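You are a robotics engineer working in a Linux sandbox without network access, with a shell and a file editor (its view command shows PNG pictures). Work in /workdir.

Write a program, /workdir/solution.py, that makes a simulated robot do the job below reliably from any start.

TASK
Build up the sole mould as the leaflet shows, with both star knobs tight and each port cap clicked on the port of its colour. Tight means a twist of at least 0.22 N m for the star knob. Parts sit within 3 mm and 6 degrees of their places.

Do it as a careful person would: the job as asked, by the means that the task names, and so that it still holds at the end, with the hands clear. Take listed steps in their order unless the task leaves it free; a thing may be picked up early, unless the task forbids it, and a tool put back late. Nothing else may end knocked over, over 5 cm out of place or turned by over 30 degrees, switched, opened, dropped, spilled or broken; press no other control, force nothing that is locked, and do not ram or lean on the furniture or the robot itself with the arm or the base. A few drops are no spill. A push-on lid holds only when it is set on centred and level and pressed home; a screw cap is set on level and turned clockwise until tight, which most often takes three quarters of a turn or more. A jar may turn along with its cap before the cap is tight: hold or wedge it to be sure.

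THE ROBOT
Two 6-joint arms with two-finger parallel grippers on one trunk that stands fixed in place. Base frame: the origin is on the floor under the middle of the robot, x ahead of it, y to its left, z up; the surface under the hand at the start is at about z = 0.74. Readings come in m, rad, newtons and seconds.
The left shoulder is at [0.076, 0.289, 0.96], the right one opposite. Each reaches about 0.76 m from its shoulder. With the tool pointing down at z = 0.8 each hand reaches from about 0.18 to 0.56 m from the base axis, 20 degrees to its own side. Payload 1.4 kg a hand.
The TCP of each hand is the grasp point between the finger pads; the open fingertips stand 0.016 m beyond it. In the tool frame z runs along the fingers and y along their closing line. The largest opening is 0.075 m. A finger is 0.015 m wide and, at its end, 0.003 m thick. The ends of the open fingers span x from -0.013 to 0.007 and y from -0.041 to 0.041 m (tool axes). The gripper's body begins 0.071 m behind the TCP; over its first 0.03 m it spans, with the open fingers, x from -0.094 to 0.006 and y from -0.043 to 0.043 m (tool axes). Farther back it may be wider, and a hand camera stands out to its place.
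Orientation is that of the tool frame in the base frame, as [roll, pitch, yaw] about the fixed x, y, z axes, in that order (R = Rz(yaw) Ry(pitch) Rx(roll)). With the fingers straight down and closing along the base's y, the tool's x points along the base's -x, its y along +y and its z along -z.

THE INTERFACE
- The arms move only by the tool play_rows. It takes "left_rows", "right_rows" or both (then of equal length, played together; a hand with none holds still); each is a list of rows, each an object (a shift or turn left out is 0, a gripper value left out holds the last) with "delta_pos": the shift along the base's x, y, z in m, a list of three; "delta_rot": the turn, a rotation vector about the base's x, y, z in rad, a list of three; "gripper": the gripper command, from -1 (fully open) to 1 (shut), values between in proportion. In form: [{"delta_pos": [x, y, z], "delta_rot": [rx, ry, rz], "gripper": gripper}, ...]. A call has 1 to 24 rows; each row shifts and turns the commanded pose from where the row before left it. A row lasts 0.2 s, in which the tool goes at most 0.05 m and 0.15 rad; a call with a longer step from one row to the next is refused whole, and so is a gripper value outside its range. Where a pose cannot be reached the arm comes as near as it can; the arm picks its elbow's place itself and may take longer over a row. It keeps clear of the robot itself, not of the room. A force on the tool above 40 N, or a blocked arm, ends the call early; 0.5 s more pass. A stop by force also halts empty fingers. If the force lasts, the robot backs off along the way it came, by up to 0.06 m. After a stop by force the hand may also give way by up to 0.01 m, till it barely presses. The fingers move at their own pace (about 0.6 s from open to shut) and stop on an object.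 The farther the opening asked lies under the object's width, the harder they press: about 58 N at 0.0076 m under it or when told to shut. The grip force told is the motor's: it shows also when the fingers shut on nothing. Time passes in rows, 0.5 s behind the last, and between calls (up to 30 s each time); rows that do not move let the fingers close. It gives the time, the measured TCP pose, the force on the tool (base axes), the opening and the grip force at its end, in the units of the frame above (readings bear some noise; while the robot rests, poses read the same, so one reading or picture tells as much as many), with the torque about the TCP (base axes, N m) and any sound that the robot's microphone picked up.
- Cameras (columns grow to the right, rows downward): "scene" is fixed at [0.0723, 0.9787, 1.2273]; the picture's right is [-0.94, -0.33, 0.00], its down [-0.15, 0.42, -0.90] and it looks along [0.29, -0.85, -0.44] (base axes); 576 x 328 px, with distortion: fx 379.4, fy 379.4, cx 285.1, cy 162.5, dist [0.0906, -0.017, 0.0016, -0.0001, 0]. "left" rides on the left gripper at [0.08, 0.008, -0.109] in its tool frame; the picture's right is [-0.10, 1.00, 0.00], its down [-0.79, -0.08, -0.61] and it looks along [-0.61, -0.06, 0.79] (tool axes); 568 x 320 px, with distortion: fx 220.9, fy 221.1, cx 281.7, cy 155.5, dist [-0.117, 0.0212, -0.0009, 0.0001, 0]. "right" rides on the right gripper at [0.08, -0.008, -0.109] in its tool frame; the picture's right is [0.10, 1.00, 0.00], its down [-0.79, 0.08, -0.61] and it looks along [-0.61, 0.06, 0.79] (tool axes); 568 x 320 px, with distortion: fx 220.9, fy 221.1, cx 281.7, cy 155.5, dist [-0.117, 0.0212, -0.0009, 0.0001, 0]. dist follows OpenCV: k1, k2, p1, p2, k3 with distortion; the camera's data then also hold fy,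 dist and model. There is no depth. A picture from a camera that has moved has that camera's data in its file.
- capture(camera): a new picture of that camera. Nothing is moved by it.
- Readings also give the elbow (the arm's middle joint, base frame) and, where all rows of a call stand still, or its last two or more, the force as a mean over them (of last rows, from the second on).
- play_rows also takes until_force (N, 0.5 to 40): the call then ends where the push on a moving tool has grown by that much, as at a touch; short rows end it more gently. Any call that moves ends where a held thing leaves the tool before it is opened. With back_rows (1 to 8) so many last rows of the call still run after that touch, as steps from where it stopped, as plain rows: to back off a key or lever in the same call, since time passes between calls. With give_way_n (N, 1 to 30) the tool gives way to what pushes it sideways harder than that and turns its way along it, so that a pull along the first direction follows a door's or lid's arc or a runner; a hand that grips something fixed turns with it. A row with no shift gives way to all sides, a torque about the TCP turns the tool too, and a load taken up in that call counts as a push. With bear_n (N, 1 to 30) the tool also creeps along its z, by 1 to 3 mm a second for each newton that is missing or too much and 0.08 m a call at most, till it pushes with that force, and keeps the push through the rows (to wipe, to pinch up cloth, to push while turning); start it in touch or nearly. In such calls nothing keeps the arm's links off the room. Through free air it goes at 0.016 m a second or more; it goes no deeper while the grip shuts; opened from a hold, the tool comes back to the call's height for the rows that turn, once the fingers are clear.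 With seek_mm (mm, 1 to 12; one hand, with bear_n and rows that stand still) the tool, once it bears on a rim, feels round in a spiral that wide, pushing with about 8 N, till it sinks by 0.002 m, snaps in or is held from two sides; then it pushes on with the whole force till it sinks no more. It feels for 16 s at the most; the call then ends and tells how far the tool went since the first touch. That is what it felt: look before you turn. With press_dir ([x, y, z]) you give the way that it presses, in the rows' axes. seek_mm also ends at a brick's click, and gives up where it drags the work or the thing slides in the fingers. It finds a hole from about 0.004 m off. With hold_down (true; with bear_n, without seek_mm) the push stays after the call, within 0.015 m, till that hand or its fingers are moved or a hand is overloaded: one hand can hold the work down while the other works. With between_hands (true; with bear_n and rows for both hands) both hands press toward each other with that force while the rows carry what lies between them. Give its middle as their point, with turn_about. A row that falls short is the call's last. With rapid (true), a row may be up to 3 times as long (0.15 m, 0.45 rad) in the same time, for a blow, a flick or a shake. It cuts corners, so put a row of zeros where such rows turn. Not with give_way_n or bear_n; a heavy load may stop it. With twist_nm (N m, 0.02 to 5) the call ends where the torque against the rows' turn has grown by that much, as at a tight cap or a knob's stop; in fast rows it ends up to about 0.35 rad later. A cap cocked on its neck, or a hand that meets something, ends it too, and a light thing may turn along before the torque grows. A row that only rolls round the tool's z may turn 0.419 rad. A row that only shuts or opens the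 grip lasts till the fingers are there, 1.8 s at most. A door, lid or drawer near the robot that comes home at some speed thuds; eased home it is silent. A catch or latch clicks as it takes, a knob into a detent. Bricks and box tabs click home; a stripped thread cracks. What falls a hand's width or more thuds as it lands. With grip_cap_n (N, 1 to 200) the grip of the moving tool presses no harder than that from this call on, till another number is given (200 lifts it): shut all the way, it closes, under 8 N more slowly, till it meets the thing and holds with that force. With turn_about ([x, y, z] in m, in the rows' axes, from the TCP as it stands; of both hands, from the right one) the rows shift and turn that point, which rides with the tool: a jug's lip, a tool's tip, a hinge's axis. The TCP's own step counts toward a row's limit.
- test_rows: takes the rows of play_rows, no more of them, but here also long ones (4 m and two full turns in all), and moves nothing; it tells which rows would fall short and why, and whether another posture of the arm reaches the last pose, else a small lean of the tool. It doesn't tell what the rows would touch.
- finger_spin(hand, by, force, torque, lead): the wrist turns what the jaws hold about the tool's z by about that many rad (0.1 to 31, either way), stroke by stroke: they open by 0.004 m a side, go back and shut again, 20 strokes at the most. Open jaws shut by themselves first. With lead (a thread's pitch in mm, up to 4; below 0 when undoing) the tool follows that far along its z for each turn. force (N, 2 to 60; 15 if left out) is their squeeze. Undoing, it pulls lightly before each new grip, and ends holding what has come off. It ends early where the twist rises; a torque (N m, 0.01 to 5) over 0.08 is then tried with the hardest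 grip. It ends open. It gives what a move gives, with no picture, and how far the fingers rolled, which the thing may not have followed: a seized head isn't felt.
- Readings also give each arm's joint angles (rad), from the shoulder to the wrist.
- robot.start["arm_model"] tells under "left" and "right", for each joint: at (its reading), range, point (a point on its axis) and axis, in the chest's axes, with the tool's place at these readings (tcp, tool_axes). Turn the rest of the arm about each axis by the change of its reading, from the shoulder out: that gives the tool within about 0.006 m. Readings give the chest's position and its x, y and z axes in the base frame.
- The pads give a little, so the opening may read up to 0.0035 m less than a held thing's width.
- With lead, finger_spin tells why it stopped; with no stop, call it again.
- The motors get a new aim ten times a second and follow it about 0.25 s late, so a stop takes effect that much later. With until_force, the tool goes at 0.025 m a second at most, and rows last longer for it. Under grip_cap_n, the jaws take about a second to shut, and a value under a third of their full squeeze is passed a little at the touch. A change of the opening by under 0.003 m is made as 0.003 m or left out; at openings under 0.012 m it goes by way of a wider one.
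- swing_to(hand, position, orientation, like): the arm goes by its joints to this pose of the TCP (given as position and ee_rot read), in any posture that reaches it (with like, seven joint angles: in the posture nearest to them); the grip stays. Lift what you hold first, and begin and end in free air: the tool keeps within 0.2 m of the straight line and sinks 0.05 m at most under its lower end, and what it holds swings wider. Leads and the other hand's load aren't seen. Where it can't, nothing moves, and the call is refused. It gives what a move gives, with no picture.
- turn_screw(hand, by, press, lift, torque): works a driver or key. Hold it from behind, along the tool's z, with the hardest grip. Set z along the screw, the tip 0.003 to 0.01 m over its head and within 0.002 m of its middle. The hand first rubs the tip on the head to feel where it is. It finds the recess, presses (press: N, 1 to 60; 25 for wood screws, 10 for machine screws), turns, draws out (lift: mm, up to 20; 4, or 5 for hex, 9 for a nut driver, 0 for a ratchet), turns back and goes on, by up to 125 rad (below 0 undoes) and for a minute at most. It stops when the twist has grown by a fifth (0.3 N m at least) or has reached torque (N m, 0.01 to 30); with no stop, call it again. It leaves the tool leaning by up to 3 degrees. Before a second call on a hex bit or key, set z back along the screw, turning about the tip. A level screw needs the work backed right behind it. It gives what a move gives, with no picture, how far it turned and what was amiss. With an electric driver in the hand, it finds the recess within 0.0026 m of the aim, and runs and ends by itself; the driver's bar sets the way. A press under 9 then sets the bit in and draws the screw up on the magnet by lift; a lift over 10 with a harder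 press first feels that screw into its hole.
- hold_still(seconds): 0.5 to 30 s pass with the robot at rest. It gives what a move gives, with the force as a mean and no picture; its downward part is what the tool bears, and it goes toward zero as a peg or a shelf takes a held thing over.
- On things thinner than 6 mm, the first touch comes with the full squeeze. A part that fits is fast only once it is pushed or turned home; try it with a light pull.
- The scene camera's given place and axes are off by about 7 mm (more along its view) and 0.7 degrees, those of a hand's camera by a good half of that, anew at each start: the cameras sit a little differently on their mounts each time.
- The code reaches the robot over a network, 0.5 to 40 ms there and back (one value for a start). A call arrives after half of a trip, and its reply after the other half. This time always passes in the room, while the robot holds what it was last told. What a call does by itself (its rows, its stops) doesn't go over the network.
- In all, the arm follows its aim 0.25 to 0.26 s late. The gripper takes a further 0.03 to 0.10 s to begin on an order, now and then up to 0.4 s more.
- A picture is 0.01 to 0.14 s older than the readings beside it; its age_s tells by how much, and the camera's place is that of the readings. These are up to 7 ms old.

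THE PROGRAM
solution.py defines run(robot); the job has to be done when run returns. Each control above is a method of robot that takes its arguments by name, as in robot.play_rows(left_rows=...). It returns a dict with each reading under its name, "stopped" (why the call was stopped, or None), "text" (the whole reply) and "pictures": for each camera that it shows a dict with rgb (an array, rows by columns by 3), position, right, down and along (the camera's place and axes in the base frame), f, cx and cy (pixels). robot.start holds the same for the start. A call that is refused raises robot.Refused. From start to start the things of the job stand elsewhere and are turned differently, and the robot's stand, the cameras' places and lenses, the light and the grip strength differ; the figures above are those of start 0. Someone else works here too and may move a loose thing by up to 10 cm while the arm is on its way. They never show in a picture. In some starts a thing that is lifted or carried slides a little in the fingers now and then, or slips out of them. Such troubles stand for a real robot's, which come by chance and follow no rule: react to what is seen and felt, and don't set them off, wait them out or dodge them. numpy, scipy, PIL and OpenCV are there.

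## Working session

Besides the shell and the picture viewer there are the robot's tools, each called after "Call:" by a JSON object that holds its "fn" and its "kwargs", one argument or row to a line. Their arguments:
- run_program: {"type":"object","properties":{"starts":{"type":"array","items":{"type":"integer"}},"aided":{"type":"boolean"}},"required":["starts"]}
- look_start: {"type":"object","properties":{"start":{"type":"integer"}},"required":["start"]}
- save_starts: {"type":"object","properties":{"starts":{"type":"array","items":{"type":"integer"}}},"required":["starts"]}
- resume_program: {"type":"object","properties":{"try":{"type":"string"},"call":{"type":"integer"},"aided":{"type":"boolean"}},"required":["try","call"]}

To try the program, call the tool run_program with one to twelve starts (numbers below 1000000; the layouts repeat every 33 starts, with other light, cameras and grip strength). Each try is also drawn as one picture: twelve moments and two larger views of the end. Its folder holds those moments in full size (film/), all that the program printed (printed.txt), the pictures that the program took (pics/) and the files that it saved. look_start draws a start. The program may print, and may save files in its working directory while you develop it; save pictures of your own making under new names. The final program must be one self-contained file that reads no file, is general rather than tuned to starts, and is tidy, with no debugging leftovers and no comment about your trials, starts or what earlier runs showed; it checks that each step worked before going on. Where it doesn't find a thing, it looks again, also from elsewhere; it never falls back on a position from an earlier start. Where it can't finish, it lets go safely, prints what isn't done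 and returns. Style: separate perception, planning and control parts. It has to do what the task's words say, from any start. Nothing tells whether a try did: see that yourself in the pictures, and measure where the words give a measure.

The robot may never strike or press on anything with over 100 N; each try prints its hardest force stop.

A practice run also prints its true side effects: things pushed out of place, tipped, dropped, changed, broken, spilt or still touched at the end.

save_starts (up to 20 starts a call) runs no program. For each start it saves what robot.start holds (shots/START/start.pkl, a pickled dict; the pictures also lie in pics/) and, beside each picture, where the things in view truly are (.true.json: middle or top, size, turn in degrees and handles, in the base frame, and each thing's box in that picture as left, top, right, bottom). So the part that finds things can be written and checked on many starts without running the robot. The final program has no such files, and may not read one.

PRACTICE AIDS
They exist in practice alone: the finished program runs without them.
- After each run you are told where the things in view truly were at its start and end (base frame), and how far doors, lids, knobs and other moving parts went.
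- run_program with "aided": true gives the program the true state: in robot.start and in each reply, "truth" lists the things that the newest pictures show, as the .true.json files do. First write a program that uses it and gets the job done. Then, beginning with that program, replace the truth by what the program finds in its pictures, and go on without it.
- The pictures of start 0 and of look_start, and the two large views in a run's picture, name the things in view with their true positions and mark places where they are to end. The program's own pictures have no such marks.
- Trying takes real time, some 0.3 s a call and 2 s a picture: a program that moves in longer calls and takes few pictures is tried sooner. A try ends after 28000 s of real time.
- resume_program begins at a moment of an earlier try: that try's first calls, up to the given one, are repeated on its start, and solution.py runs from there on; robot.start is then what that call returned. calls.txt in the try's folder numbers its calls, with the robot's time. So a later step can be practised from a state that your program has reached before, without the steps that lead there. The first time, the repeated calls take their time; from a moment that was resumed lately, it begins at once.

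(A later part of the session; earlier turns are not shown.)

```bash
cd /workdir; head -c 29000 src/h_job.py
```

```text
# ======================================================================================
# The job
# ======================================================================================

# Tool poses (x, y, z, yaw, tilt) from which each hand surveys the table; the last one is its place of rest.
SURVEY = {
    'right': [(.30, -.22, .90, 0, -15), (.38, -.22, .90, 0, -10), (.46, -.22, .90, 0, 0), (.54, -.20, .90, 0, 18),
              (.48, -.05, .90, 0, 18), (.39, -.05, .90, 0, 0), (.31, -.04, .90, 0, -15), (.32, .07, .94, 30, 12),
              (.40, .04, .92, 100, 10), (.33, .0, .95, 110, 0), (.42, -.12, .92, 90, -10), (.40, -.16, .90, -80, -10),
              (.30, -.44, .95, -30, 0)],
    'left': [(.30, .14, .93, 0, -15), (.40, .14, .93, 0, -3), (.50, .14, .92, 0, 15), (.42, .08, .92, 60, -5),
             (.51, .30, .92, 0, 10), (.40, .30, .96, 0, -4), (.30, .32, .93, 0, -15), (.38, .30, .92, 80, -10),
             (.30, .50, .93, 0, -10), (.39, .50, .93, 0, 0), (.48, .50, .92, 0, 15), (.42, .42, .92, -70, -5),
             (.34, .30, .93, -60, -10), (.28, .52, .95, 35, 0)],
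}
# Where a part is aimed, relative to its seat, in one try after another.
AIMS = np.vstack([np.zeros((2, 2)), circle(0, 0, 1.8, 6)[[0, 3, 1, 4, 2, 5]], circle(0, 0, 3.2, 8)[[0, 4, 2, 6, 1, 5, 3, 7]]]) * MM
GRAVITY = 9.81
KNOB_PITCH = 1.25 * MM
KNOB_TORQUE = .5     # N m; the leaflet asks for 0.22 at least
CAP_PUSHES = range(6, 39, 4)


def survey_pose(x, y, z, yaw, tilt):
    return tool_pose((x, y, z), yaw * DEG, tilt * DEG)


def show(d):
    return (d * [1e3, 1e3, 1e3, 57.3, 57.3, 57.3]).round(1)


class Missed(Trouble):
    """The part is not where the fingers went for it."""


class Job:
    def __init__(self, robot):
        start = robot.start
        calibration = Calibration({hand: Linkage(hand, start['chest position']) for hand in HANDS},
                                  {hand: inv(read_pose(start, hand)) @ picture_pose(start['pictures'][hand]) for hand in HANDS})
        self.scene = Scene(calibration, [step.kind for step in STEPS])
        self.arms = {hand: Arm(robot, hand, calibration) for hand in HANDS}
        self.working, self.to_do = None, list(STEPS)

    def note(self, *words):
        print(*words)

    def keep(self, *things):
        pass

    # ---- getting about and looking -----------------------------------------------------------

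    def survey(self):
        """Pictures the whole table, calibrates the arms from those pictures and finds the parts."""
        views = []
        self.arms['right'].follow([self.arms['right'].linkage.angles(survey_pose(*SURVEY['right'][-1]))])
        for hand, arm in self.arms.items():
            for place in SURVEY[hand]:
                arm.follow([arm.linkage.angles(survey_pose(*place))])
                views.append(arm.look())
        self.scene.calibrate(views)
        self.scene.search(views)
        self.keep('survey', None, views, None)
        for part in self.scene.parts:
            if part.missing:
                self.note('missing', part.name)
                self.follow_hints(part)

    def travel(self, hand, T, opening=None):
        """Takes an arm to a pose over everything, after the other arm has gone to rest."""
        if self.working not in (None, hand):
            self.rest()
        self.working, arm, part = hand, self.arms[hand], self.held_by(hand)
        points = [gripper_skin(round(width, 3)) for width in (arm.width, opening) if width is not None]
        if part:
            radius, corners = part.kind.radius, part.kind.corners
            inner = grid_points(-radius, radius, -radius, radius, .012, corners[:, 2].min())
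            points.append(apply(part.grasp.held, np.vstack([corners, inner[part.kind.shape.solids.distance(inner) < 8 * MM]])))
        up, onward = Planner(self.scene).way(hand, arm.posture, arm.posture_for(T), np.vstack(points))
        if opening is not None and opening > arm.width + 3 * MM and up:
            arm.follow(up)
            up = []
        arm.follow(up + onward, .6 if part else 1., opening)

    def held_by(self, hand):
        return next((part for part in self.scene.parts if part.hand == hand), None)

    def rest(self):
        if self.working:
            self.travel(self.working, survey_pose(*SURVEY[self.working][-1]))
        self.working = None

    def look(self, hand):
        view, part = self.arms[hand].look(), self.held_by(hand)
        self.scene.locate([view])
        view.base = self.scene.follow(view, part.kind.shape.solids.placed(view.tool @ part.grasp.held, 2 * MM) if part else Solids([]))
        return view

    def close_views(self, point, count, distance, before=(), axis=np.zeros(3)):
        """Adds to some pictures of a place more from near by and from other sides, by choice along an axis."""
        options, views = Planner(self.scene).viewpoints(point, distance), list(before)

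        def cost(option):
            strain, hand, T, way = option
            alike = sum(3 * max(0, 1 - norm(way - unit(view.camera[:3, 3] - point))) for view in views)
            return (strain + alike + (np.arccos(way[2]) / DEG - 38) ** 2 / 300 + .5 * (hand != self.working) - 4 * abs(way @ axis)
                    + .1 * norm(self.scene.calibration.angles(hand, T) - self.arms[hand].posture))

        for _ in range(count if options else 0):
            _, hand, T, _ = min(options, key=cost)
            self.travel(hand, T, OPEN)
            views.append(self.look(hand))
        self.scene.locate(views)
        return views

    def overview(self):
        views = []
        for hand in sorted(HANDS, key=lambda hand: hand != self.working):
            for place in SURVEY[hand]:
                self.travel(hand, survey_pose(*place), OPEN)
                views.append(self.look(hand))
        self.scene.locate(views)
        return views

    # ---- finding a part ------------------------------------------------------------------------

    def inspect(self, part, spot, yaw=None):
        """Looks closely for a part at a spot, and takes its pose from there. Tells whether it is there."""
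        kind, scene, expected, views, axis = part.kind, self.scene, part.pose, [], np.zeros(3)
        for count in (2, 1, 1):
            views = self.close_views(spot, count, max(.175, 2 * kind.radius), views, axis)
            finds = [scene.examine(views, part, spot, yaw if kind.symmetry == 1 else None, Relief(scene.fixtures()))]
            if expected is not None:
                finds.append(scene.confirm(views, part, expected, doubt_about(expected, kind.middle, (2, 2, .5), (1, 1, 2))))
            finds = [find for find in finds if find and not scene.taken(kind, find.pose, part)]
            find = max(finds, key=lambda find: find.score, default=None)
            self.note('  inspect', part.name, [f'{f.share:.2f}' for f in finds], find and
                      f'paint {find.paint:.2f} ends {find.ends:.1f} lean {lean_of(find.pose) / DEG:.0f} {(apply(find.pose, kind.middle) - spot) * 1e3}')
            self.keep('inspect', part.name, views, find.pose if find else shift(*spot))
            if not find or not kind.accepts(find, -.15) or kind.accepts(find, .05) and (not kind.ends or find.ends > .7):
                break
            axis = find.pose[:3, 2] * bool(kind.ends)
        part.pose = None
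        if find and kind.accepts(find):
            part.lay(find.pose)
        for other in list(scene.gone(views)):
            if other is not part:
                self.note('  gone', other.name)
                other.pose = None
        return part.loose

    def follow_hints(self, part):
        hints = self.scene.hints.get(part.name, [])
        while hints:
            if self.inspect(part, *hints.pop(0)):
                return True
        return False

    def locate(self, part):
        """Finds where a part lies now: where it was last, or near there, or anywhere on the table."""
        scene = self.scene

        def check():
            return part.loose and self.inspect(part, part.spot, yaw_of(part.pose)) or self.follow_hints(part)

        if check():
            return
        for distance in (.22, .28) if part.spot is not None else ():
            (x, y, _), reach = part.spot, .65 * distance
            views = self.close_views(part.spot, 4, distance)
            self.keep('near', part.name, views, shift(*part.spot))
            scene.search(views, (x - reach, x + reach, y - reach, y + reach), part)
            if check():
                return
        for _ in range(2):
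            views = self.overview()
            self.keep('overview', part.name, views, None)
            scene.search(views, wanted=part)
            if check():
                return
        raise Trouble(f'the {part.name} is not to be seen')

    # ---- taking and setting down -----------------------------------------------------------------

    def take(self, part, hand, T, grasp):
        arm, kind = self.arms[hand], part.kind
        self.travel(hand, shift(z=HOVER) @ T @ grasp.tool, grasp.opening)
        view = self.look(hand)
        find = self.scene.confirm([view], part, T, doubt_about(T, kind.middle, (1, 1, .3), (.3, .3, 1)))
        self.note('  before', f'{find.share:.2f} paint {find.paint:.2f}', show(difference(find.pose, T)))
        self.keep('before', part.name, [view], find.pose)
        if not kind.accepts(find, -.12):
            raise Missed(f'the {part.name} is no longer there')
        goal = find.pose @ grasp.tool
        arm.line(shift(z=14 * MM) @ goal)
        arm.line(shift(z=3 * MM) @ goal, 5 * MM)
        arm.settle(goal, .7 * MM)
        self.note('  at grasp', show(difference(goal, arm.tool)))
        held = inv(arm.tool) @ find.pose
        if norm(difference(goal, arm.tool)[:3]) > 4 * MM or not -6 * MM < arm.close() - grasp.width < 5 * MM:
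            self.note('  missed', arm.width)
            arm.open(grasp.opening)
            arm.line(shift(z=HOVER) @ goal)
            raise Missed(f'the fingers missed the {part.name}')
        self.note('  width', arm.width, grasp.width)
        part.hand, part.grasp = hand, grasp._replace(tool=inv(shift(y=-(held @ grasp.contact)[1, 3]) @ held))
        arm.hold(kind.mass)
        arm.bear(shift(z=HOVER) @ arm.tool, -kind.mass * GRAVITY, stride=8 * MM)
        self.check_grasp(part, (1, .5, .5), (1.5, 2, 3))

    def check_grasp(self, part, mm=(.5, .3, .5), degrees=(.5, 1, 1)):
        """Looks how a part sits between the fingers. Gives the base's pose as the same picture shows it.

        What looks like a slide has to show against a second background too.
        """
        arm, views, doubt = self.arms[part.hand], [self.look(part.hand)], spread(np.array(mm), np.array(degrees))
        steady, slid = self.scene.in_hand(views, part, doubt)
        if slid and not part.kind.mass:
            T = arm.tool
            arm.line(shift(z=20 * MM) @ T)
            views.append(self.look(part.hand))
            arm.line(T, 7 * MM)
            steady, slid = self.scene.in_hand(views, part, doubt)
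        find, view = slid or steady, views[0]
        self.note('  in hand', len(views), 'SLID' if slid else '', f'{find.share:.2f} p{find.paint:.2f} e{find.ends:.1f}', show(difference(find.pose @ part.grasp.contact, part.grasp.held @ part.grasp.contact)),
                  'base', None if view.base is None else show(difference(view.base, self.scene.base))[:3])
        self.keep('hand', part.name, views, view.tool @ find.pose)
        part.grasp = part.grasp._replace(tool=inv(find.pose))
        return self.scene.base if view.base is None else view.base

    def correct_grasp(self, part, rise):
        """Takes note that a held part is higher than it looks: it is nearer to the camera, along the same ray."""
        tool, T = self.arms[part.hand].tool, self.held_pose(part)
        ray = apply(T, part.kind.middle) - (tool @ self.scene.calibration.mount(part.hand))[:3, 3]
        part.grasp = part.grasp._replace(tool=inv(shift(*ray * rise / min(ray[2], -.6 * norm(ray))) @ T) @ tool)

    def held_pose(self, part):
        return self.arms[part.hand].tool @ part.grasp.held

    def let_go(self, part):
        """Takes the strain out of the arm, opens the fingers and lifts them clear."""
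        arm = self.arms[part.hand]
        arm.bear(arm.tool, part.kind.mass * GRAVITY)
        part.lay(self.held_pose(part))
        part.hand = None
        arm.open(min(part.grasp.opening, part.grasp.width + 14 * MM))
        arm.line(shift(z=HOVER) @ arm.tool, 10 * MM)

    def set_down(self, part, T):
        arm, kind = self.arms[part.hand], part.kind
        self.travel(part.hand, shift(z=25 * MM) @ T @ part.grasp.tool)
        self.check_grasp(part)
        arm.line(shift(z=7 * MM) @ T @ part.grasp.tool)
        arm.lower(T @ part.grasp.tool, apply(T, kind.middle), lambda height: 0)
        self.let_go(part)
        pitch = min(kind.rests, key=lambda pitch: abs(pitch - lean_of(T)))
        part.lay(kind.resting(*part.spot[:2], apply(T, kind.corners)[:, 2].min(),
                              np.arctan2(-T[1, 2], -T[0, 2]) if np.sin(pitch) > .1 else yaw_of(T), pitch))

    def put_aside(self, part):
        """Frees the hand of a part: on a free spot if there is one, else on whatever lies below."""
        try:
            self.set_down(part, Route(Planner(self.scene, part), part, None).aside(part.hand, part.grasp))
        except Dropped:
            self.lose(part)
        except Trouble:
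            T = self.held_pose(part)
            corners = apply(T, part.kind.corners)
            T = shift(z=(self.scene.relief().at(corners) - corners[:, 2]).max()) @ T
            self.arms[part.hand].lower(T @ part.grasp.tool, apply(T, part.kind.middle), lambda height: 0)
            self.let_go(part)

    def lose(self, part):
        """Takes note that a part has left the fingers, and lifts them."""
        arm, spot = self.arms[part.hand], apply(self.held_pose(part), part.kind.middle)
        part.pose, part.hand, part.spot = None, None, np.r_[spot[:2], self.scene.relief().at(spot) + .01]
        arm.hold(None)
        arm.follow([Planner(self.scene).raised(arm.hand, arm.posture, 20 * MM)])

    # ---- fitting a part ----------------------------------------------------------------------------

    def insert(self, part, step, seat):
        """Brings a held part onto its seat, given in the base's frame. Tells whether it went there."""
        arm, scene, heavy = self.arms[part.hand], self.scene, part.kind.mass > 0
        self.travel(part.hand, shift(z=step.entry + 22 * MM) @ scene.base @ seat @ part.grasp.tool)
        self.check_grasp(part)
        for aim in AIMS:
            arm.line(shift(z=step.entry + 8 * MM) @ scene.base @ seat @ part.grasp.tool, 5 * MM)
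            seen = self.check_grasp(part) @ seat
            T = shift(*apply(turn(2, yaw_of(arm.tool)), (*aim, 0))) @ seen
            above = shift(z=step.entry + 2.5 * MM) @ T @ part.grasp.tool
            if arm.settle(above, .4 * MM, 4) > 4 * MM:
                self.note('  stuck over seat', show(difference(arm.tool, above)))
                break
            self.note('  over seat', show(difference(self.held_pose(part), shift(z=step.entry) @ T)))
            arm.snapped = False
            height = arm.lower(T @ part.grasp.tool, apply(T, part.kind.middle), lambda height: 0 if height < 0 else 2 if heavy else 4,
                               step.engaged - 2 * MM if heavy else step.release or -np.inf)
            if part.name == 'knob':
                fitted = self.start_thread(part, shift(z=height) @ T)
            elif part.name.endswith('cap'):
                fitted = height < step.engaged and self.click_on(part, T)
            else:
                fitted = height < step.engaged and (not heavy or self.work_down(part, step, seen))
            self.note('  fitted', fitted, round(height * 1e3, 1))
            if fitted:
                return True
            arm.bear(shift(z=step.entry + 5 * MM) @ T @ part.grasp.tool, stride=5 * MM)
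            if height > step.engaged and not heavy and 3 * MM < abs(step.entry - MM - height) < 8 * MM:
                self.note('  corrected')
                self.correct_grasp(part, .7 * (step.entry - MM - height))
        arm.bear(shift(z=HOVER) @ arm.tool, stride=5 * MM)
        return False

    def work_down(self, part, step, T):
        """Takes a ring or the plate down its pins; a ring is kept to the outside. Tells whether it lies flat on its seat."""
        arm, outward = self.arms[part.hand], T[:3, 1] * np.sign(step.seat[1, 3])
        for _ in range(4):
            arm.stir(T @ part.grasp.tool, apply(T, part.kind.middle), 2 * outward)
            self.check_grasp(part)
            held = self.held_pose(part)
            height = (apply(held, part.kind.middle) - apply(T, part.kind.middle))[2]
            self.note('  worked down', round(height * 1e3, 1), show(difference(held, T)))
            if height < 2.5 * MM and lean_of(held) < 1.8 * DEG:
                return True
            arm.bear(shift(z=min(height + 10 * MM, step.engaged - 3 * MM)) @ T @ part.grasp.tool)
        return False

    def click_on(self, part, T):
        """Pushes a cap home until it is heard to snap. Tells whether it is fast."""
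        arm, at = self.arms[part.hand], apply(T, part.kind.middle)
        for push in CAP_PUSHES:
            if arm.snapped or arm.bear(shift(z=-MM) @ T @ part.grasp.tool, push, at):
                break
            self.note(f'    push {push}', arm.snapped, arm.reply[part.hand + '_wrist_force'], show(difference(self.held_pose(part), T)))
        return arm.snapped or arm.is_held_down()

    def start_thread(self, part, T):
        """Turns a knob that stands on its stud, and tells by a light pull whether the thread has taken."""
        arm = self.arms[part.hand]
        arm.sweep([T @ shift(z=-2 * MM) @ turn(2, -angle) @ part.grasp.tool for angle in np.arange(STROKE_STEP, FIRST_TURN, STROKE_STEP)], 3.)
        return arm.is_held_down()

    def press(self, part, seat, height):
        """Pushes a part that stands too high down with the fingertips."""
        top = apply(self.scene.base @ seat, (0, 0, part.kind.corners[:, 2].max()))
        hand, T = Planner(self.scene, part).poke(top, part.kind.bore)
        arm = self.arms[hand]
        self.travel(hand, shift(z=height + 25 * MM) @ T, part.kind.bore)
        self.look(hand)
        arm.line(shift(z=height + 6 * MM) @ T, 5 * MM)
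        arm.settle(shift(z=height + 4 * MM) @ T)
        arm.lower(T, top, lambda height: 10 * (height > 0))
        arm.bear(shift(z=25 * MM) @ T, stride=8 * MM)

    def check_seat(self, part, step, seat):
        """Looks from several sides whether a part sits on its seat, and presses a light one home if it stands high."""
        kind, scene = part.kind, self.scene
        for presses in range(3):
            part.lay(shift(z=step.entry) @ scene.base @ seat)
            views = [self.look(self.working)]
            for count, least in ((1, .62), (2, .5)):
                views = self.close_views(apply(scene.base @ seat, kind.middle), count, max(.175, 2 * kind.radius), views)
                find, height = scene.on_seat(views, part, seat, step.entry + 4 * MM)
                self.note('  on seat', len(views), f'{find.share:.2f} paint {find.paint:.2f} ends {find.ends:.1f} height {height * 1e3:.1f}')
                self.keep('seated', part.name, views, find.pose)
                if find.share > least and height < step.play:
                    part.seat = shift(z=step.entry * (part.name == 'knob')) @ seat
                    return True
            if find.share > least:
                part.lay(find.pose)
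            if find.share < least or kind.mass or presses == 2:
                return False
            self.press(part, seat, height)

    def choose(self, step):
        """Of several like parts, the one that lies as far to the left as this seat does among theirs."""
        parts = [p for p in self.scene.parts if p.name == step.kind and p.seat is None]
        seats = sorted([s for s in STEPS if s.kind == step.kind][-len(parts):], key=lambda s: (self.scene.base @ s.seat)[1, 3])
        parts.sort(key=lambda p: 0 if p.spot is None else p.spot[1])
        return next(part for part, other in zip(parts, seats) if other is step)

    def carry(self, part, step):
        """Takes a part one stage on its way: onto its seat, or to a spot where it can be taken better. Tells whether it is seated."""
        for tight in (False, True):
            route = Route(Planner(self.scene, part, tight), part, self.scene.base @ shift(z=step.release) @ step.seat)
            cost, hand, T, grasp = route.pick()
            if np.isfinite(cost):
                break
        else:
            raise Trouble(f'no way to take the {part.name} to its seat')
        self.note(part.name, hand, f'tight {tight} cost {cost:.1f} tilt {np.arccos(-(T @ grasp.tool)[2, 2]) / DEG:.0f} touch {grasp.touch * 1e3}')
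        self.take(part, hand, T, grasp)
        at_seat, T = route.put(hand, part.grasp)
        if not at_seat:
            self.set_down(part, T)
            return False
        seat = step.seat @ inv(route.seat) @ T
        if not self.insert(part, step, seat):
            raise Trouble(f'the {part.name} does not go in')
        seat = seat @ turn(2, yaw_of(inv(self.scene.base @ seat) @ self.held_pose(part)) * (part.name == 'knob'))
        self.let_go(part)
        return self.check_seat(part, step, seat)

    def install(self, step):
        """Seats the part of one step, and gives that part."""
        part = self.choose(step)
        for _ in range(12):
            self.locate(part)
            try:
                if self.carry(part, step):
                    return part
            except Dropped as trouble:
                self.note(trouble)
                self.lose(part)
                near = norm((part.spot - apply(self.scene.base @ step.seat, part.kind.middle))[:2]) < 8 * MM
                if near and not step.fastened and self.check_seat(part, step, step.seat):
                    return part
            except Trouble as trouble:
                self.note(trouble)
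                if part.hand:
                    self.put_aside(part)
        raise Trouble(f'the {part.name} does not go onto its seat')

    # ---- clamping ----------------------------------------------------------------------------------

    def turn_knob(self, part, most):
        """Turns a knob clockwise, stroke by stroke, by an angle or until it is tight. Tells whether it is tight."""
        hand, tools = Planner(self.scene, part).stroke(part.kind, self.scene.base @ part.seat)
        arm, opening, tight = self.arms[hand], part.kind.grips[0][1] + GAP, False
        self.travel(hand, shift(z=HOVER) @ self.scene.base @ part.seat @ tools[0], opening)
        seen = self.look(hand).base
        base = self.scene.base if seen is None else seen
        while most > 0 and not tight:
            stroke = base @ part.seat @ tools[:2 + int(most / STROKE_STEP)]
            arm.line(shift(z=3 * MM) @ stroke[0])
            arm.settle(stroke[0], .7 * MM)
            if abs(arm.close() - part.kind.grips[0][1]) > 6 * MM:
                raise Trouble('the fingers missed the knob')
            turned, tight = arm.twist(stroke[1:], KNOB_TORQUE)
            self.note('  stroke', round(turned / DEG), tight, arm.width, arm.reply[hand + '_moment'][2])
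            most -= max(turned, STROKE_STEP)
            part.seat = shift(z=-turned / (2 * np.pi) * KNOB_PITCH) @ part.seat
            arm.bear(arm.tool)
            arm.open(opening)
            if most > 0 and not tight:
                arm.follow([arm.posture_for(shift(z=3 * MM) @ T) for T in stroke[::-1]])
        arm.line(shift(z=HOVER) @ arm.tool, 10 * MM)
        return tight

    def clamp(self, knobs, steps):
        """Tightens the knobs in turn. One is run down first, or the other would lever the plate up."""
        self.turn_knob(knobs[1], 4.5 * 2 * np.pi)
        for index in (0, 1, 0, 1):
            for _ in range(3):
                tight = self.turn_knob(knobs[index], 8 * 2 * np.pi)
                height = knobs[index].seat[2, 3] - steps[index].seat[2, 3]
                self.note('knob', index, tight, round(height * 1e3, 1))
                if not tight or height < 2.5 * MM:
                    break
            if not tight or height > 2.5 * MM:
                raise Trouble('a knob does not get tight')

    # ---- the whole job -------------------------------------------------------------------------------

    def build(self):
        self.survey()
        while self.to_do:
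            steps = [step for step in self.to_do if step.kind == self.to_do[0].kind]
            parts = [self.install(step) for step in steps]
            if steps[0].kind == 'knob':
                self.clamp(parts, steps)
            del self.to_do[:len(steps)]

    def stand_clear(self):
        for part in self.scene.parts:
            if part.hand:
                self.put_aside(part)
        if self.working:
            self.arms[self.working].open(self.arms[self.working].width + 10 * MM)
        self.rest()


def run(robot):
    job = Job(robot)
    for stage in (job.build, job.stand_clear):
        try:
            stage()
        except (Trouble, robot.Refused) as trouble:
            print(f'Stopped: {trouble}.')
    print('Not done: ' + ', '.join(step.kind for step in job.to_do) if job.to_do else 'The mould is built up.')
```

```bash
cd /workdir; cat src/d_vision.py
```

```text
# ======================================================================================
# Perception
# ======================================================================================

class View:
    """One picture of a hand camera, with the arm's readings at that moment."""
    LIGHT = np.linspace(0, 1, 256, dtype=np.float32) ** 2.2

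    def __init__(self, picture, hand, reading, width, load=0.):
        self.rgb = np.ascontiguousarray(picture['rgb'][..., :3])
        self.focal = np.array([picture['f'], picture['fy']])
        self.centre = np.array([picture['cx'], picture['cy']])
        self.lens = np.array(picture['dist'], float)
        self.size = np.array(self.rgb.shape[1::-1])
        self.hand, self.reading, self.width, self.load = hand, reading, width, load
        self.tool = self.camera = None      # calibrated poses
        self.blockers = Solids([])
        self.white = None                   # the table's colour
        self.base = None                    # the base's pose as this picture alone shows it

    def pixels(self, points):
        """Where points given in the camera's frame appear."""
        x, y = np.moveaxis(np.clip(points[..., :2] / np.maximum(points[..., 2:], MM), -2, 2), -1, 0)
        k1, k2, p1, p2, k3 = self.lens
        r2 = x * x + y * y
        gain = 1 + r2 * (k1 + r2 * (k2 + r2 * k3))
        return np.stack([x * gain + 2 * p1 * x * y + p2 * (r2 + 2 * x * x),
                         y * gain + p1 * (r2 + 2 * y * y) + 2 * p2 * x * y], -1) * self.focal + self.centre

    def from_tool(self):
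        """The same view with the tool frame in the place of the base frame."""
        view, back = copy.copy(self), inv(self.tool)
        view.tool, view.camera, view.blockers = np.eye(4), back @ self.camera, self.blockers.placed(back)
        return view

    def project(self, points):
        return self.pixels(apply(inv(self.camera), points))

    def rays(self, pixels):
        """The viewing directions of pixels, in the base frame."""
        K = np.array([[self.focal[0], 0, self.centre[0]], [0, self.focal[1], self.centre[1]], [0, 0, 1]])
        xy = cv2.undistortPointsIter(np.array(pixels, float).reshape(-1, 1, 2), K, self.lens, None, None,
                                     (3, 30, 1e-7)).reshape(-1, 2)
        return np.c_[xy, np.ones(len(xy))] @ self.camera[:3, :3].T

    def on_plane(self, pixels, z):
        rays, eye = self.rays(pixels), self.camera[:3, 3]
        return eye + rays * (z - eye[2]) / np.minimum(rays[:, 2:], -1e-3)

    def inside(self, pixels, border=3):
        return ((pixels > border) & (pixels < self.size - 1 - border)).all(-1)

    def shows(self, points, surroundings=Solids([])):
        seen = apply(inv(self.camera), points)
        shown = self.inside(self.pixels(seen)) & (seen[:, 2] > np.maximum(.03, .4 * norm(seen)))
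        shown[shown] = ~surroundings.hide(points[shown], self.camera[:3, 3])
        return shown

    def crop(self, pixels, border):
        """The part of the picture round some pixels, and its corner."""
        x, y, width, height = cv2.boundingRect(np.float32(pixels.reshape(-1, 2)))
        low = np.clip((x - border, y - border), 0, self.size - 8).astype(int)
        high = np.clip((x + width + border, y + height + border), low + 8, self.size).astype(int)
        return self.rgb[low[1]:high[1], low[0]:high[0]], low

    def colours(self, pixels):
        """The colours at some pixels, relative to the table's."""
        return self.sample(self.rgb, pixels[None])[0] / self.white if len(pixels) else np.zeros((0, 3))

    def gripper_mask(self):
        mask = np.zeros(self.rgb.shape[:2], np.uint8)
        for corners in gripper_shape(self.width).corners:
            cv2.fillConvexPoly(mask, cv2.convexHull(self.project(apply(self.tool, corners)).astype(np.int32)), 1)
        return cv2.dilate(mask, np.ones((7, 7)))

    def look_at(self, points):
        """The colours at a grid of level points, and how well each is seen (0: not at all)."""
        pixels, away = self.project(points), self.camera[:3, 3] - points
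        free = self.inside(pixels, 1) & (self.sample(self.gripper_mask(), pixels, cv2.INTER_NEAREST) == 0)
        free &= -away @ self.camera[:3, 2] > .4 * norm(away)
        return self.sample(self.rgb, pixels).astype(np.float32), free * away[..., 2] ** 3 / norm(away) ** 5

    @staticmethod
    def sample(image, pixels, method=cv2.INTER_LINEAR):
        return cv2.remap(image, pixels.astype(np.float32), None, method, borderMode=cv2.BORDER_REPLICATE)


class Edges:
    """A shape's edges in one view, each paired with the best contrast step across it."""

    def __init__(self, view, shape, T, blockers):
        body = inv(view.camera) @ T
        points, tangents = shape.outline(inv(body)[:3, 3])
        keep = view.shows(apply(T, points), blockers)
        self.view, self.points, seen = view, points[keep], apply(body, points[keep])
        self.pixels = view.pixels(seen)
        slopes = np.stack([view.pixels(seen + e) - self.pixels for e in np.eye(3) * 1e-5], -1) / 1e-5
        ways = unit(np.einsum('nij,nj->ni', slopes, tangents[keep] @ body[:3, :3].T))
        self.normals = ways[:, ::-1] * (1, -1)
        self.gains = np.einsum('ni,nij->nj', self.normals, slopes) * seen[:, 2:]
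        self.slopes = slopes @ body[:3, :3]
        self.offsets, self.strength = np.zeros((2, len(seen)))

    def agreement(self, twists, blur):
        """For each small displacement of the shape, how many of its edges meet like edges in the picture."""
        if not len(self.points):
            return np.zeros(len(twists))
        thin = 1 + len(self.points) // 150
        slopes, points = self.slopes[::thin], self.points[::thin]
        slopes = np.dstack([slopes, np.cross(points[:, None], slopes)]).astype(np.float32)
        pixels = np.float32(self.pixels[::thin]) + np.tensordot(np.float32(twists), slopes, (1, 2))
        image, corner = self.view.crop(pixels, 3 * blur + 3)
        field = View.sample(edge_field(image, blur), pixels - np.float32(corner))
        return thin * np.tensordot(field, np.float32(doubled(self.normals[::thin])), 2)

    def pair(self, reach):
        """Looks for the contrast steps within so many pixels."""
        if not len(self.points):
            return self
        ways, steps = self.normals[:, ::-1] * (-1, 1), np.arange(-reach - 1.5, reach + 1.6, .5)
        lines = self.pixels[:, None] + steps[:, None] * self.normals[:, None]
        image, corner = self.view.crop(lines, 4)
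        light = cv2.LUT(image, View.LIGHT)
        profile = sum(View.sample(light, lines - corner + k * ways[:, None], cv2.INTER_CUBIC) for k in (-1, 0, 1)) / 3
        slope, steps = norm(profile[:, 2:] - profile[:, :-2]), steps[1:-1]
        contrast = 75 * slope / np.sqrt(abs(profile[:, 1:-1].mean(2)) + .004)
        peak = (slope[:, 1:-1] >= slope[:, 2:]) & (slope[:, 1:-1] >= slope[:, :-2])
        score = peak * contrast[:, 1:-1] * np.exp(-.5 * (steps[1:-1] / (.7 * reach)) ** 2)
        rows, best = np.arange(len(score)), score.argmax(1) + 1
        a, b, c = (slope[rows, best + k] for k in (-1, 0, 1))
        self.offsets = steps[best] + .25 * np.clip((a - c) / np.minimum(a - 2 * b + c, -1e-9), -1, 1)
        self.strength = contrast[rows, best] * peak[rows, best - 1]
        return self

    def misses(self, T):
        """How far each edge lies from its contrast step, in pixels, and how the pose changes that."""
        body = inv(self.view.camera) @ T
        seen = apply(body, self.points)
        pull = self.gains @ body[:3, :3] / seen[:, 2:]
        return (self.gains * seen).sum(1) / seen[:, 2] - self.offsets, np.c_[pull, np.cross(self.points, pull)]

    def equations(self, T, scale):
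        miss, J = self.misses(T)
        weight = np.clip(self.strength / 4 - .5, 0, 1) / (1 + (miss / scale) ** 2) ** 2 / max(scale, .5) ** 2
        return J.T @ (weight[:, None] * J), J.T @ (weight * miss)

    def hits(self, T):
        return (abs(self.misses(T)[0]) < .6) & (self.strength > 4)


def edge_field(image, blur):
    """Edge directions as doubled angles, of length near 1 wherever there is clear contrast."""
    image = cv2.GaussianBlur(image.astype(np.float32), (0, 0), .7)
    gx, gy = (cv2.Sobel(image, cv2.CV_32F, *order) / 8 for order in ((1, 0), (0, 1)))
    xx, yy, xy = (gx * gx).mean(2), (gy * gy).mean(2), (gx * gy).mean(2)
    field = np.dstack([xx - yy, 2 * xy]) / (xx + yy + 30)[..., None]
    return cv2.GaussianBlur(field, (0, 0), blur)


def doubled(normals):
    x, y = normals.T
    return np.c_[x * x - y * y, 2 * x * y]


def search_pose(views, shape, T, doubt, surroundings=Solids([]), blurs=(4, 3, 2, 1.5, 1), own_gripper=True):
    """Narrows a widely uncertain pose down by scoring random poses against the pictures' edges."""
    random = np.random.default_rng(0)
    for blur in blurs:
        twists = random.multivariate_normal(np.zeros(6), doubt, 3000 if blur == blurs[0] else 1000)
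        twists[0] = 0
        score = sum(Edges(v, shape, T, v.blockers + surroundings if own_gripper else surroundings).agreement(twists, blur)
                    for v in views)
        best = twists[np.argsort(-score, kind='stable')[:12]]
        T, doubt = T @ from_twist(best[0]), (best - best[0]).T @ (best - best[0]) / 12 + doubt / 25
    return T


class TopView:
    """A level plane as seen from straight above, in several views; it may be draped over a relief.

    Colours are relative to the table's.
    """

    def __init__(self, views, region, z, step, relief=None):
        x0, x1, y0, y1 = region
        self.corner, self.step = np.array([x0, y0, z]), step
        self.points = np.dstack(np.meshgrid(np.arange(x0, x1, step), np.arange(y0, y1, step), z))
        if relief:
            self.points[..., 2] = np.maximum(z, relief.at(self.points) + 6 * MM)
        looks = [(np.uint8(colour), np.float32(quality)) for colour, quality in (v.look_at(self.points) for v in views)]
        best = np.max([quality for _, quality in looks], 0)
        self.seen, self.layers = best > 0, []
        for view, (colour, quality) in zip(views, looks):
            weight = cv2.erode(quality * (quality > .25 * best), np.ones((3, 3)))
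            x, y, width, height = cv2.boundingRect(np.uint8(weight > 0))
            if min(width, height) > 4:
                window = np.s_[y:y + height, x:x + width]
                self.layers.append((window, colour[window].copy(), np.float32(view.white), weight[window][..., None].copy()))

    def mean(self, measure, channels=1):
        """The mean over the views of something that is measured in a colour picture."""
        total, weights = np.zeros((*self.seen.shape, channels), np.float32), np.full((*self.seen.shape, 1), 1e-9, np.float32)
        for window, colour, white, weight in self.layers:
            total[window] += weight * np.atleast_3d(measure(colour / white))
            weights[window] += weight
        return total / weights

    def match(self, channels, template, yaws):
        """Best score and its yaw at each place. template(yaw) gives points and their channel weights."""
        best, best_yaw = np.full(self.seen.shape, -np.inf), np.zeros(self.seen.shape)
        for yaw in yaws:
            points, weights = template(yaw)
            cells = np.round(points[:, :2] / self.step).astype(int)
            half = abs(cells).max(0)
            kernel = np.zeros((2 * half[1] + 1, 2 * half[0] + 1, weights.shape[1]), np.float32)
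            np.add.at(kernel, tuple((cells + half).T[::-1]), weights)
            score = sum(cv2.filter2D(np.float32(channels[..., k]), -1, kernel[..., k], borderType=cv2.BORDER_CONSTANT)
                        for k in range(weights.shape[1]))
            best_yaw[score > best], best = yaw, np.maximum(best, score)
        return best, best_yaw

    def peaks(self, score, yaw, count, apart):
        """The best few matches as (score, pose)."""
        found, score = [], score.copy()
        for _ in range(count):
            cell = np.unravel_index(score.argmax(), score.shape)
            found.append((score[cell], flat(*self.points[cell], yaw[cell])))
            score[norm(self.points - self.points[cell]) < apart] = -np.inf
        return found


Fit = namedtuple('Fit', 'pose information hits edges')
PICTURE_NOISE = spread(.3, .08)


def fit_pose(views, shape, T, doubt, surroundings=Solids([]), reaches=(4, 3, 2, 1.5), own_gripper=True):
    """Refines a shape's pose from its edges. With several views each camera may be a little off."""
    start, prior = T, np.linalg.inv(doubt)
    slack = [np.zeros(6) for _ in views]
    for reach in reaches:
        matches = [Edges(v, shape, T @ from_twist(s), v.blockers + surroundings if own_gripper else surroundings).pair(reach)
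                   for v, s in zip(views, slack)]
        for _ in range(3):
            information, pull, parts = np.zeros((6, 6)), np.zeros(6), []
            for match, s in zip(matches, slack):
                H, b = match.equations(T @ from_twist(s), .3 * reach)
                A = adjoint(inv(T) @ match.view.tool)
                noise = A @ PICTURE_NOISE @ A.T * (len(views) > 1)
                damping = np.linalg.inv(np.eye(6) + H @ noise)
                parts.append((noise, damping @ H, damping @ (b - H @ s)))
                information, pull = information + parts[-1][1], pull + parts[-1][2]
            step = -np.linalg.solve(information + prior, pull + prior @ to_twist(inv(start) @ T))
            slack = [-noise @ (b + H @ step) for noise, H, b in parts]
            T = T @ from_twist(step)
    hits = [m.hits(T @ from_twist(s)) for m, s in zip(matches, slack)]
    return Fit(T, information, sum(h.sum() for h in hits), sum(len(h) for h in hits))


class Calibration:
    """Where the arms and their cameras truly are, found from pictures of the landmarks.

    Per arm it estimates six joint offsets, the arm's mounting, the camera's mounting and the
    joints' sag per torque; per landmark its place on the table.
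    """
    ARM_DOUBT = np.r_[[.05] * 6, [.012] * 3, [.025] * 3, [.004] * 3, [.008] * 3, 1e-5, .002, .003, .008, .008, 1e-5]
    MARK_DOUBT = np.array([.015, .015, .05])
    MARKS = ('base', 'parts board', 'plates board')

    def __init__(self, linkages, mounts):
        self.linkages, self.mounts = linkages, mounts
        self.doubt = np.r_[self.ARM_DOUBT, self.ARM_DOUBT, np.tile(self.MARK_DOUBT, len(self.MARKS))]
        self.values = np.zeros(len(self.doubt))
        self.covariance = np.diag(self.doubt ** 2)
        self.prior = self.values, np.diag(self.doubt ** -2)
        self.marks, self.sightings = {}, []

    def columns(self, name):
        first = 24 * HANDS.index(name) if name in HANDS else 48 + 3 * self.MARKS.index(name)
        return slice(first, first + (24 if name in HANDS else 3))

    def mark(self, name):
        x, y, yaw = self.values[self.columns(name)]
        return self.marks[name] @ flat(x, y, 0, yaw)

    def mount(self, hand):
        """The camera's pose in the tool frame."""
        return self.mounts[hand] @ from_twist(self.values[self.columns(hand)][12:18])

    def stand(self, hand):
        origin = shift(*self.linkages[hand].origin)
        return origin @ from_twist(self.values[self.columns(hand)][6:12]) @ inv(origin)

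    def true_frames(self, hand, q, torque):
        x, stand = self.values[self.columns(hand)], self.stand(hand)
        return [stand @ F for F in self.linkages[hand].frames(q + x[:6] + x[18:] * torque)]

    def tool(self, hand, q, load=0.):
        return self.true_frames(hand, q, self.linkages[hand].gravity(q, load))[-1]

    def angles(self, hand, T, load=None):
        """The joint readings at which the tool truly has pose T. With no load given, the sag is left out."""
        linkage, x = self.linkages[hand], self.values[self.columns(hand)]
        q = linkage.angles(inv(self.stand(hand)) @ T) - x[:6]
        return q if load is None else q - x[18:] * linkage.gravity(q, load)

    def locate(self, view):
        view.tool = self.tool(view.hand, view.reading, view.load)
        view.camera = view.tool @ self.mount(view.hand)
        view.blockers = gripper_shape(view.width).solids.placed(view.tool, 1.5 * MM)

    def predict(self, hand, q, torque, name):
        """A landmark's pose in the camera frame, its slope by the estimates, and its noise."""
        J, own = np.zeros((6, len(self.values))), self.columns(hand)
        if name == 'fingers':
            J[:, own][:, 12:18] = -adjoint(self.mount(hand))
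            return inv(self.mount(hand)), J, spread(.1, .05)
        linkage, frames, mark = self.linkages[hand], self.true_frames(hand, q, torque), self.mark(name)
        camera, joints = frames[-1] @ self.mount(hand), linkage.twists(frames)
        J[:, own] = -adjoint(inv(mark)) @ np.c_[joints, adjoint(shift(*linkage.origin)), adjoint(camera), joints * torque]
        J[:, self.columns(name)] = np.eye(6)[:, [0, 1, 5]]
        A = adjoint(inv(mark) @ frames[-1])
        return inv(camera) @ mark, J, A @ PICTURE_NOISE @ A.T

    def doubt_of(self, view, name):
        """The covariance of a landmark's pose as this view should show it."""
        _, J, noise = self.predict(view.hand, view.reading, self.linkages[view.hand].gravity(view.reading, view.load), name)
        return J @ self.covariance @ J.T + noise

    def add(self, view, name, fit):
        torque = self.linkages[view.hand].gravity(view.reading, view.load)
        self.sightings.append((view.hand, view.reading, torque, name, inv(view.camera) @ fit.pose, fit.information))

    def solve(self, rounds=2, robust=True):
        for _ in range(rounds):
            H = self.prior[1]
            b = H @ (self.values - self.prior[0])
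            for hand, q, torque, name, seen, information in self.sightings:
                expected, J, noise = self.predict(hand, q, torque, name)
                miss = to_twist(inv(seen) @ expected)
                W = np.linalg.solve(np.eye(6) + information @ noise, information)
                W = W / (1 + robust * (miss @ W @ miss) / 20)
                H, b = H + J.T @ W @ J, b + J.T @ W @ miss
            self.covariance = np.linalg.inv(H)
            self.values = self.values - self.covariance @ b

    def carry_on(self, drift):
        """Folds all sightings into the prior, and lets the estimates drift by that share of their first doubt."""
        self.covariance = self.covariance + np.diag((drift * self.doubt) ** 2)
        self.prior, self.sightings = (self.values, np.linalg.inv(self.covariance)), []
```

```bash
cd /workdir; head -n 300 src/e_scene.py
```

```text
# Ranges of log(red / green), log(blue / green) and log(green), all relative to the table's colour.
PAINTS = {
    'metal': [(-.04, .08), (-.04, .08), (-1., .8)],
    'steel': [(-.04, .2), (-.27, .08), (-1.1, .5)],
    'brass': [(.07, .4), (-1.6, -.42), (-1.2, .5)],
    'slate': [(-.11, -.01), (.05, .17), (-1.3, -.4)],
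    'black': [(-.06, .09), (-.06, .09), (-3, -.7)],
    'red': [(.65, 2.5), (-.5, .4), (-3, 0)],
    'blue': [(-2, -.35), (.33, 1.5), (-2, .2)],
    'wood': [(.12, .45), (-.42, -.12), (-1.5, .2)],
    'table': [(-.04, .04), (-.04, .04), (-.3, .3)],
    'paper': [(.02, .09), (-.12, -.025), (-.5, .4)],
}


def likeness(colours, paint):
    """How well colours, taken relative to the table's, match a paint: from 0 to 1."""
    red, green, blue = np.moveaxis(np.log(colours + .02), -1, 0)
    return np.exp(-.5 * sum(((value - np.clip(value, low, high)) / min((high - low) / 4, .1)) ** 2
                            for value, (low, high) in zip((red - green, blue - green, green), PAINTS[paint])))


def slots(colours):
    """How much a top view shows thin dark lines on a lighter ground: from 0 to 1."""
    grey = colours[..., 1]
    ground = cv2.morphologyEx(grey, cv2.MORPH_CLOSE, np.ones((3, 3)))
    return np.clip(6 * (1 - grey / (ground + .02)) - .4, 0, 1)


def end_evidence(view, kind, T, blockers):
    """How clearly a picture shows the spotted and the plain end of a round part where pose T has them: 1 at best."""
    spotted, plain, radius = kind.ends
    evidence = 0
    for z, other, sign in ((spotted, plain, 1), (plain, spotted, -1)):
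        points = apply(T, np.c_[np.vstack([circle(0, 0, 1.2, 4), circle(0, 0, radius, 12)]), np.full(16, z)] * MM)
        away = view.camera[:3, 3] - points[0]
        sharpness = np.sign(z - other) * (T[:3, 2] @ away) / norm(away) ** 2 * radius * MM * view.focal[0]
        if sharpness > 2 and view.shows(points, blockers).mean() > .85:
            colours = np.log(view.sample(view.rgb, view.project(points)[None])[0] + 12.)
            unlike = norm(colours[:4].mean(0) - np.median(colours[4:], 0))
            evidence += sign * np.clip(unlike / .3 - 1, -1, 1) * min(1, (sharpness - 2) / 2.5)
    return evidence


def sheen(view, T, blockers):
    """At places along a lying pin, whether a picture shows it brighter in the middle than at both flanks."""
    axis = apply(T, np.outer(np.linspace(5, 53, 9), (0, 0, MM)))
    axis = axis[view.shows(axis, blockers)]
    if not len(axis):
        return []
    across = unit(np.cross(T[:3, 2], view.camera[:3, 3] - axis))[:, None] * np.linspace(-6, 6, 13)[:, None] * MM
    grey = view.sample(view.rgb, view.project(axis[:, None] + across))[..., 1]
    return grey[:, 3:-3].max(1) > 1.3 * np.maximum(grey[:, :4].min(1), grey[:, -4:].min(1))


def grid_points(x0, x1, y0, y1, step, z=0.):
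    return np.dstack(np.meshgrid(np.arange(x0, x1 + step / 2, step), np.arange(y0, y1 + step / 2, step), z)).reshape(-1, 3)


def outline_template(kind, yaw):
    """Points and weights that match the edge field and the paint of a part lying flat in a top view."""
    T = kind.resting(0, 0, 0, yaw, 0)
    points, tangents = kind.shape.outline(apply(inv(T), (0, 0, 1)))
    edges = np.c_[-doubled((tangents @ T[:3, :3].T)[:, :2]), np.zeros(len(points))] / len(points)
    return apply(T, np.vstack([points, kind.body])), np.vstack([edges, [(0, 0, .2 / len(kind.body))] * len(kind.body)])


def doubt_about(T, point, mm, degrees):
    """A doubt given in the base's axes about a point of a body, as the covariance of the body's twist."""
    A = adjoint(inv(T) @ shift(*apply(T, point)))
    return A @ spread(np.array(mm), np.array(degrees)) @ A.T


class Relief:
    """The height of some bodies above each place of the table."""
    CORNER, STEP, CELLS = np.array([-.2, -.8]), 2 * MM, (900, 600)

    def __init__(self, bodies):
        self.height = np.full(self.CELLS, TABLE, np.float32)
        for shape, T in bodies:
            for corners in shape.corners:
                points = apply(T, corners)
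                cells = np.clip((points[:, :2] - self.CORNER) / self.STEP, 0, np.array(self.CELLS[::-1]) - 1)
                low, high = cells.min(0).astype(int), cells.max(0).astype(int) + 2
                patch = self.height[low[1]:high[1], low[0]:high[0]]
                layer = np.zeros_like(patch)
                cv2.fillConvexPoly(layer, cv2.convexHull(np.int32((cells - low) * 16)), float(points[:, 2].max()), shift=4)
                np.maximum(patch, layer, out=patch)

    def widened(self, margin):
        n = 2 * round(abs(margin) / self.STEP) + 1
        wider = copy.copy(self)
        wider.height = (cv2.dilate if margin > 0 else cv2.erode)(self.height, cv2.getStructuringElement(cv2.MORPH_ELLIPSE, (n, n)))
        return wider

    def at(self, points):
        x, y = (np.clip((points[..., k] - self.CORNER[k]) / self.STEP + .5, 0, self.CELLS[1 - k] - 1).astype(np.int32)
                for k in (0, 1))
        return self.height[y, x]

    def clearance(self, poses, points):
        """For each pose, the least height of some points of that frame above the relief."""
        points = np.float32(np.c_[points, np.ones(len(points))])
        least = [np.zeros(0)]
        for k in range(0, len(poses), 400):
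            placed = (np.float32(poses[k:k + 400, :3]) @ points.T).transpose(0, 2, 1)
            least.append((placed[..., 2] - self.at(placed)).min(1))
        return np.concatenate(least)

    def bears(self, kind, T, margin):
        """Whether a part in that pose lies on the relief, neither in it nor above it, if its place may be off by a margin."""
        corners = apply(T, kind.corners)
        heights = self.at(corners + np.c_[circle(0, 0, margin, 8), np.zeros(8)][:, None])
        gap = corners[:, 2] - heights
        return gap.min() < kind.props[0] + 3 * MM and gap.max(0).min() > (-9 if kind.radius > .02 else -3) * MM

    def levels(self, points):
        """The heights under some points, the most frequent first, without the rare ones."""
        heights, counts = np.unique(self.at(points), return_counts=True)
        return [float(heights[k]) for k in np.argsort(-counts)[:3] if counts[k] > .04 * len(points)]


class Part:
    """One part of the mould. Its pose is None while it is not known; once seated it follows the base."""

    def __init__(self, kind):
        self.name, self.kind = kind, KINDS[kind]
        self.pose = self.spot = self.seat = self.hand = self.grasp = None

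    @property
    def loose(self):
        return self.pose is not None and self.seat is None and not self.hand

    @property
    def missing(self):
        return self.pose is None and self.seat is None and not self.hand

    def lay(self, T):
        self.pose, self.spot = T, apply(T, self.kind.middle)


class Probe:
    """Scores many places of a part at once against one picture, by its edges and its paint."""

    def __init__(self, view, kind, point, surroundings):
        self.view, self.kind, self.blockers = view, kind, view.blockers + surroundings
        reach = np.array(list(itertools.product((-1, 1), repeat=3))) * (kind.radius + .015)
        image, self.corner = view.crop(view.project(point + reach), 2)
        self.paint = np.float32(likeness(image / view.white, kind.paint))

    def scores(self, T, shifts):
        edges = Edges(self.view, self.kind.shape, T, self.blockers)
        body = apply(T, self.kind.body[::1 + len(self.kind.body) // 14])
        body = body[self.view.shows(body, self.blockers)]
        if not len(body):
            return np.zeros(len(shifts))
        paint = View.sample(self.paint, self.view.project(body + shifts[:, None]) - self.corner).mean(1)
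        return (edges.agreement(np.c_[shifts @ T[:3, :3], 0 * shifts], 1.2) - .2 * len(edges.points)) * paint


SLIDE = np.r_[np.full(3, 4 * MM), np.array([2, 8, 2]) * DEG]       # how far a part may slide in the fingers
Find = namedtuple('Find', 'score pose share paint contrast ends')


class Scene:
    """What is known of the table, and how that is read from the hand cameras' pictures."""
    REGION = (.14, .78, -.46, .8)

    def __init__(self, calibration, kinds):
        self.calibration, self.parts = calibration, [Part(kind) for kind in kinds]
        self.leaflet, self.table, self.whites = None, None, {}
        self.hints = {}     # by kind of part: places and yaws at which a closer look may find a missing one

    @property
    def base(self):
        return self.calibration.mark('base')

    def pose_of(self, part):
        return part.pose if part.seat is None else self.base @ part.seat

    def fixtures(self, but=None):
        marks = [(LANDMARKS[name], self.calibration.mark(name)) for name in self.calibration.marks]
        return marks + [(p.kind.shape, self.pose_of(p)) for p in self.parts if p.seat is not None and p is not but]

    def bodies(self, but=None):
        return self.fixtures(but) + [(p.kind.shape, p.pose) for p in self.parts if p.loose and p is not but]

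    def relief(self, but=None):
        return Relief(self.bodies(but) + [(PLATFORM, np.eye(4))] + [(LEAFLET, self.leaflet)] * (self.leaflet is not None))

    def surroundings(self, point, radius, but=None):
        """The solids near a point that may hide something there."""
        pieces = []
        for shape, T in self.bodies(but):
            pieces += [planes @ inv(T) + (0, 0, 0, .3 * MM) for corners, planes in zip(shape.corners, shape.solids.pieces)
                       if (planes @ np.r_[apply(inv(T), point), 1]).max() < radius + .05]
        return Solids(pieces)

    def locate(self, views):
        for view in views:
            self.calibration.locate(view)
            view.white = self.whites.get(view.hand)

    # ---- the landmarks, and the calibration that they give -----------------------------

    def calibrate(self, views):
        self.locate(views)
        for hand in HANDS:
            self.sight_fingers([v for v in views if v.hand == hand])
        self.calibration.solve(2, robust=False)
        self.locate(views)
        self.find_base(views)
        self.whites = {hand: self.table_colour([v for v in views if v.hand == hand]) for hand in HANDS}
        self.locate(views)
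        self.find_boards(views)
        for _ in range(3):
            del self.calibration.sightings[len(HANDS):]
            for view, name in itertools.product(views, LANDMARKS):
                fit = fit_pose([view], LANDMARKS[name], self.calibration.mark(name), spread(2, .5), reaches=(5, 3, 2, 1.5))
                if fit.hits > max(20, .4 * fit.edges):
                    self.calibration.add(view, name, fit)
            self.calibration.solve(3)
            self.locate(views)
        self.calibration.carry_on(0)
        self.find_leaflet(views)
        self.find_table(views)

    def sight_fingers(self, views):
        """The fingers stay put in a hand's pictures, while all else changes."""
        view = copy.copy(views[0])
        view.rgb = np.sort([v.rgb for v in views], 0)[int(.8 * len(views))]
        shape, doubt = gripper_shape(view.width), self.calibration.doubt_of(view, 'fingers')
        T = search_pose([view], shape, view.tool, doubt, own_gripper=False)
        self.calibration.add(view, 'fingers', fit_pose([view], shape, T, doubt, own_gripper=False))

    @staticmethod
    def table_colour(views):
        colours = []
        for view in views:
            colour, quality = view.look_at(grid_points(.25, .65, -.35, .6, .01, TABLE)[None])
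            colour = colour[quality > 0]
            if len(colour):
                colours.append(np.median(colour[colour[:, 1] >= np.percentile(colour[:, 1], 70)], 0))
        return np.median(colours, 0)

    @staticmethod
    def base_fits(view):
        """Good fits of the base that start from a red and a blue spot at the ports' distance."""
        red, green, blue = np.moveaxis(view.rgb.astype(float), 2, 0)
        spots = []
        for mask in ((red > 1.9 * green) & (red > 1.6 * blue) & (red > 60), (blue > 2 * red) & (blue > 1.4 * green) & (blue > 60)):
            _, _, stats, middles = cv2.connectedComponentsWithStats(mask.astype(np.uint8))
            spots.append([m for m, area in zip(middles[1:], stats[1:, 4]) if 15 <= area <= 1500])
        for pair in itertools.product(*spots):
            a, b = view.on_plane(pair, TABLE + BASE_HEIGHT * MM)
            if abs(norm(b - a) / norm(np.subtract(*PORTS.values()) * MM) - 1) < .15:
                T = flat(*(a + b) / 2, np.arctan2(*(b - a)[1::-1])) @ shift(y=-PORTS['red'][1] * MM)
                T = search_pose([view], LANDMARKS['base'], T, spread(np.array([4, 4, 12]), np.array([3, 3, 1.5])))
                fit = fit_pose([view], LANDMARKS['base'], T, spread(20, 5), reaches=(6, 4, 3, 2, 1.5))
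                if fit.hits > max(80, .75 * fit.edges):
                    yield fit

    def find_base(self, views):
        calibration, shape = self.calibration, LANDMARKS['base']
        fits = {view: fit for view in views for fit in self.base_fits(view)}
        if not fits:
            raise Trouble('the mould base is not in sight')
        best = max(fits.values(), key=lambda fit: fit.hits).pose
        calibration.marks['base'] = flat(*best[:2, 3], TABLE + BASE_HEIGHT * MM, yaw_of(best))
        for view, fit in fits.items():
            calibration.add(view, 'base', fit)
        calibration.solve(3, robust=False)
        calibration.solve(2)
        shown = {view: len(Edges(view, shape, self.base, view.blockers).points) for view in views if view not in fits}
        for view in sorted((v for v in shown if shown[v] >= 40), key=shown.get, reverse=True):
            calibration.locate(view)
            doubt = calibration.doubt_of(view, 'base')
            T = search_pose([view], shape, self.base, doubt) if np.trace(doubt[:3, :3]) > (2 * MM) ** 2 else self.base
            fit = fit_pose([view], shape, T, 4 * doubt + spread(1, .3), reaches=(5, 3, 2, 1.5))
            if fit.hits > max(30, .6 * fit.edges):
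                calibration.add(view, 'base', fit)
                calibration.solve(1)
        calibration.solve(3)

    def find_boards(self, views):
        top = TopView(views, self.REGION, TABLE + BOARD_HEIGHT * MM, 4 * MM)
        channels = top.mean(lambda c: likeness(c, 'wood')[..., None] * (c[..., :1] > (0, .75)), 2)
        for name, has_rack in (('parts board', True), ('plates board', False)):
            x, y, _ = LANDMARKS[name].corners[0].max(0)
            points = grid_points(-x - .014, x + .014, -y - .014, y + .014, top.step)
            inside = (abs(points[:, :2]) < (x, y)).all(1)
            weights = np.c_[np.where(inside, 1, -2), 4 * has_rack * inside * (abs(points[:, 0] - RACK_SPRUE[0] * MM) < .015)]
            score, yaw = top.match(channels, lambda a: (apply(turn(2, a), points), weights),
                                   np.arange(-90, 270 if has_rack else 90, 2) * DEG)
            T = top.peaks(score, yaw, 1, .1)[0][1]
            doubt = doubt_about(T, (0, 0, 0), (8, 8, .01), (.01, .01, 2))
            T = search_pose(views, LANDMARKS[name], T, doubt, blurs=(3, 2))
            T = fit_pose(views, LANDMARKS[name], T, doubt, reaches=(5, 4, 3, 2)).pose
```

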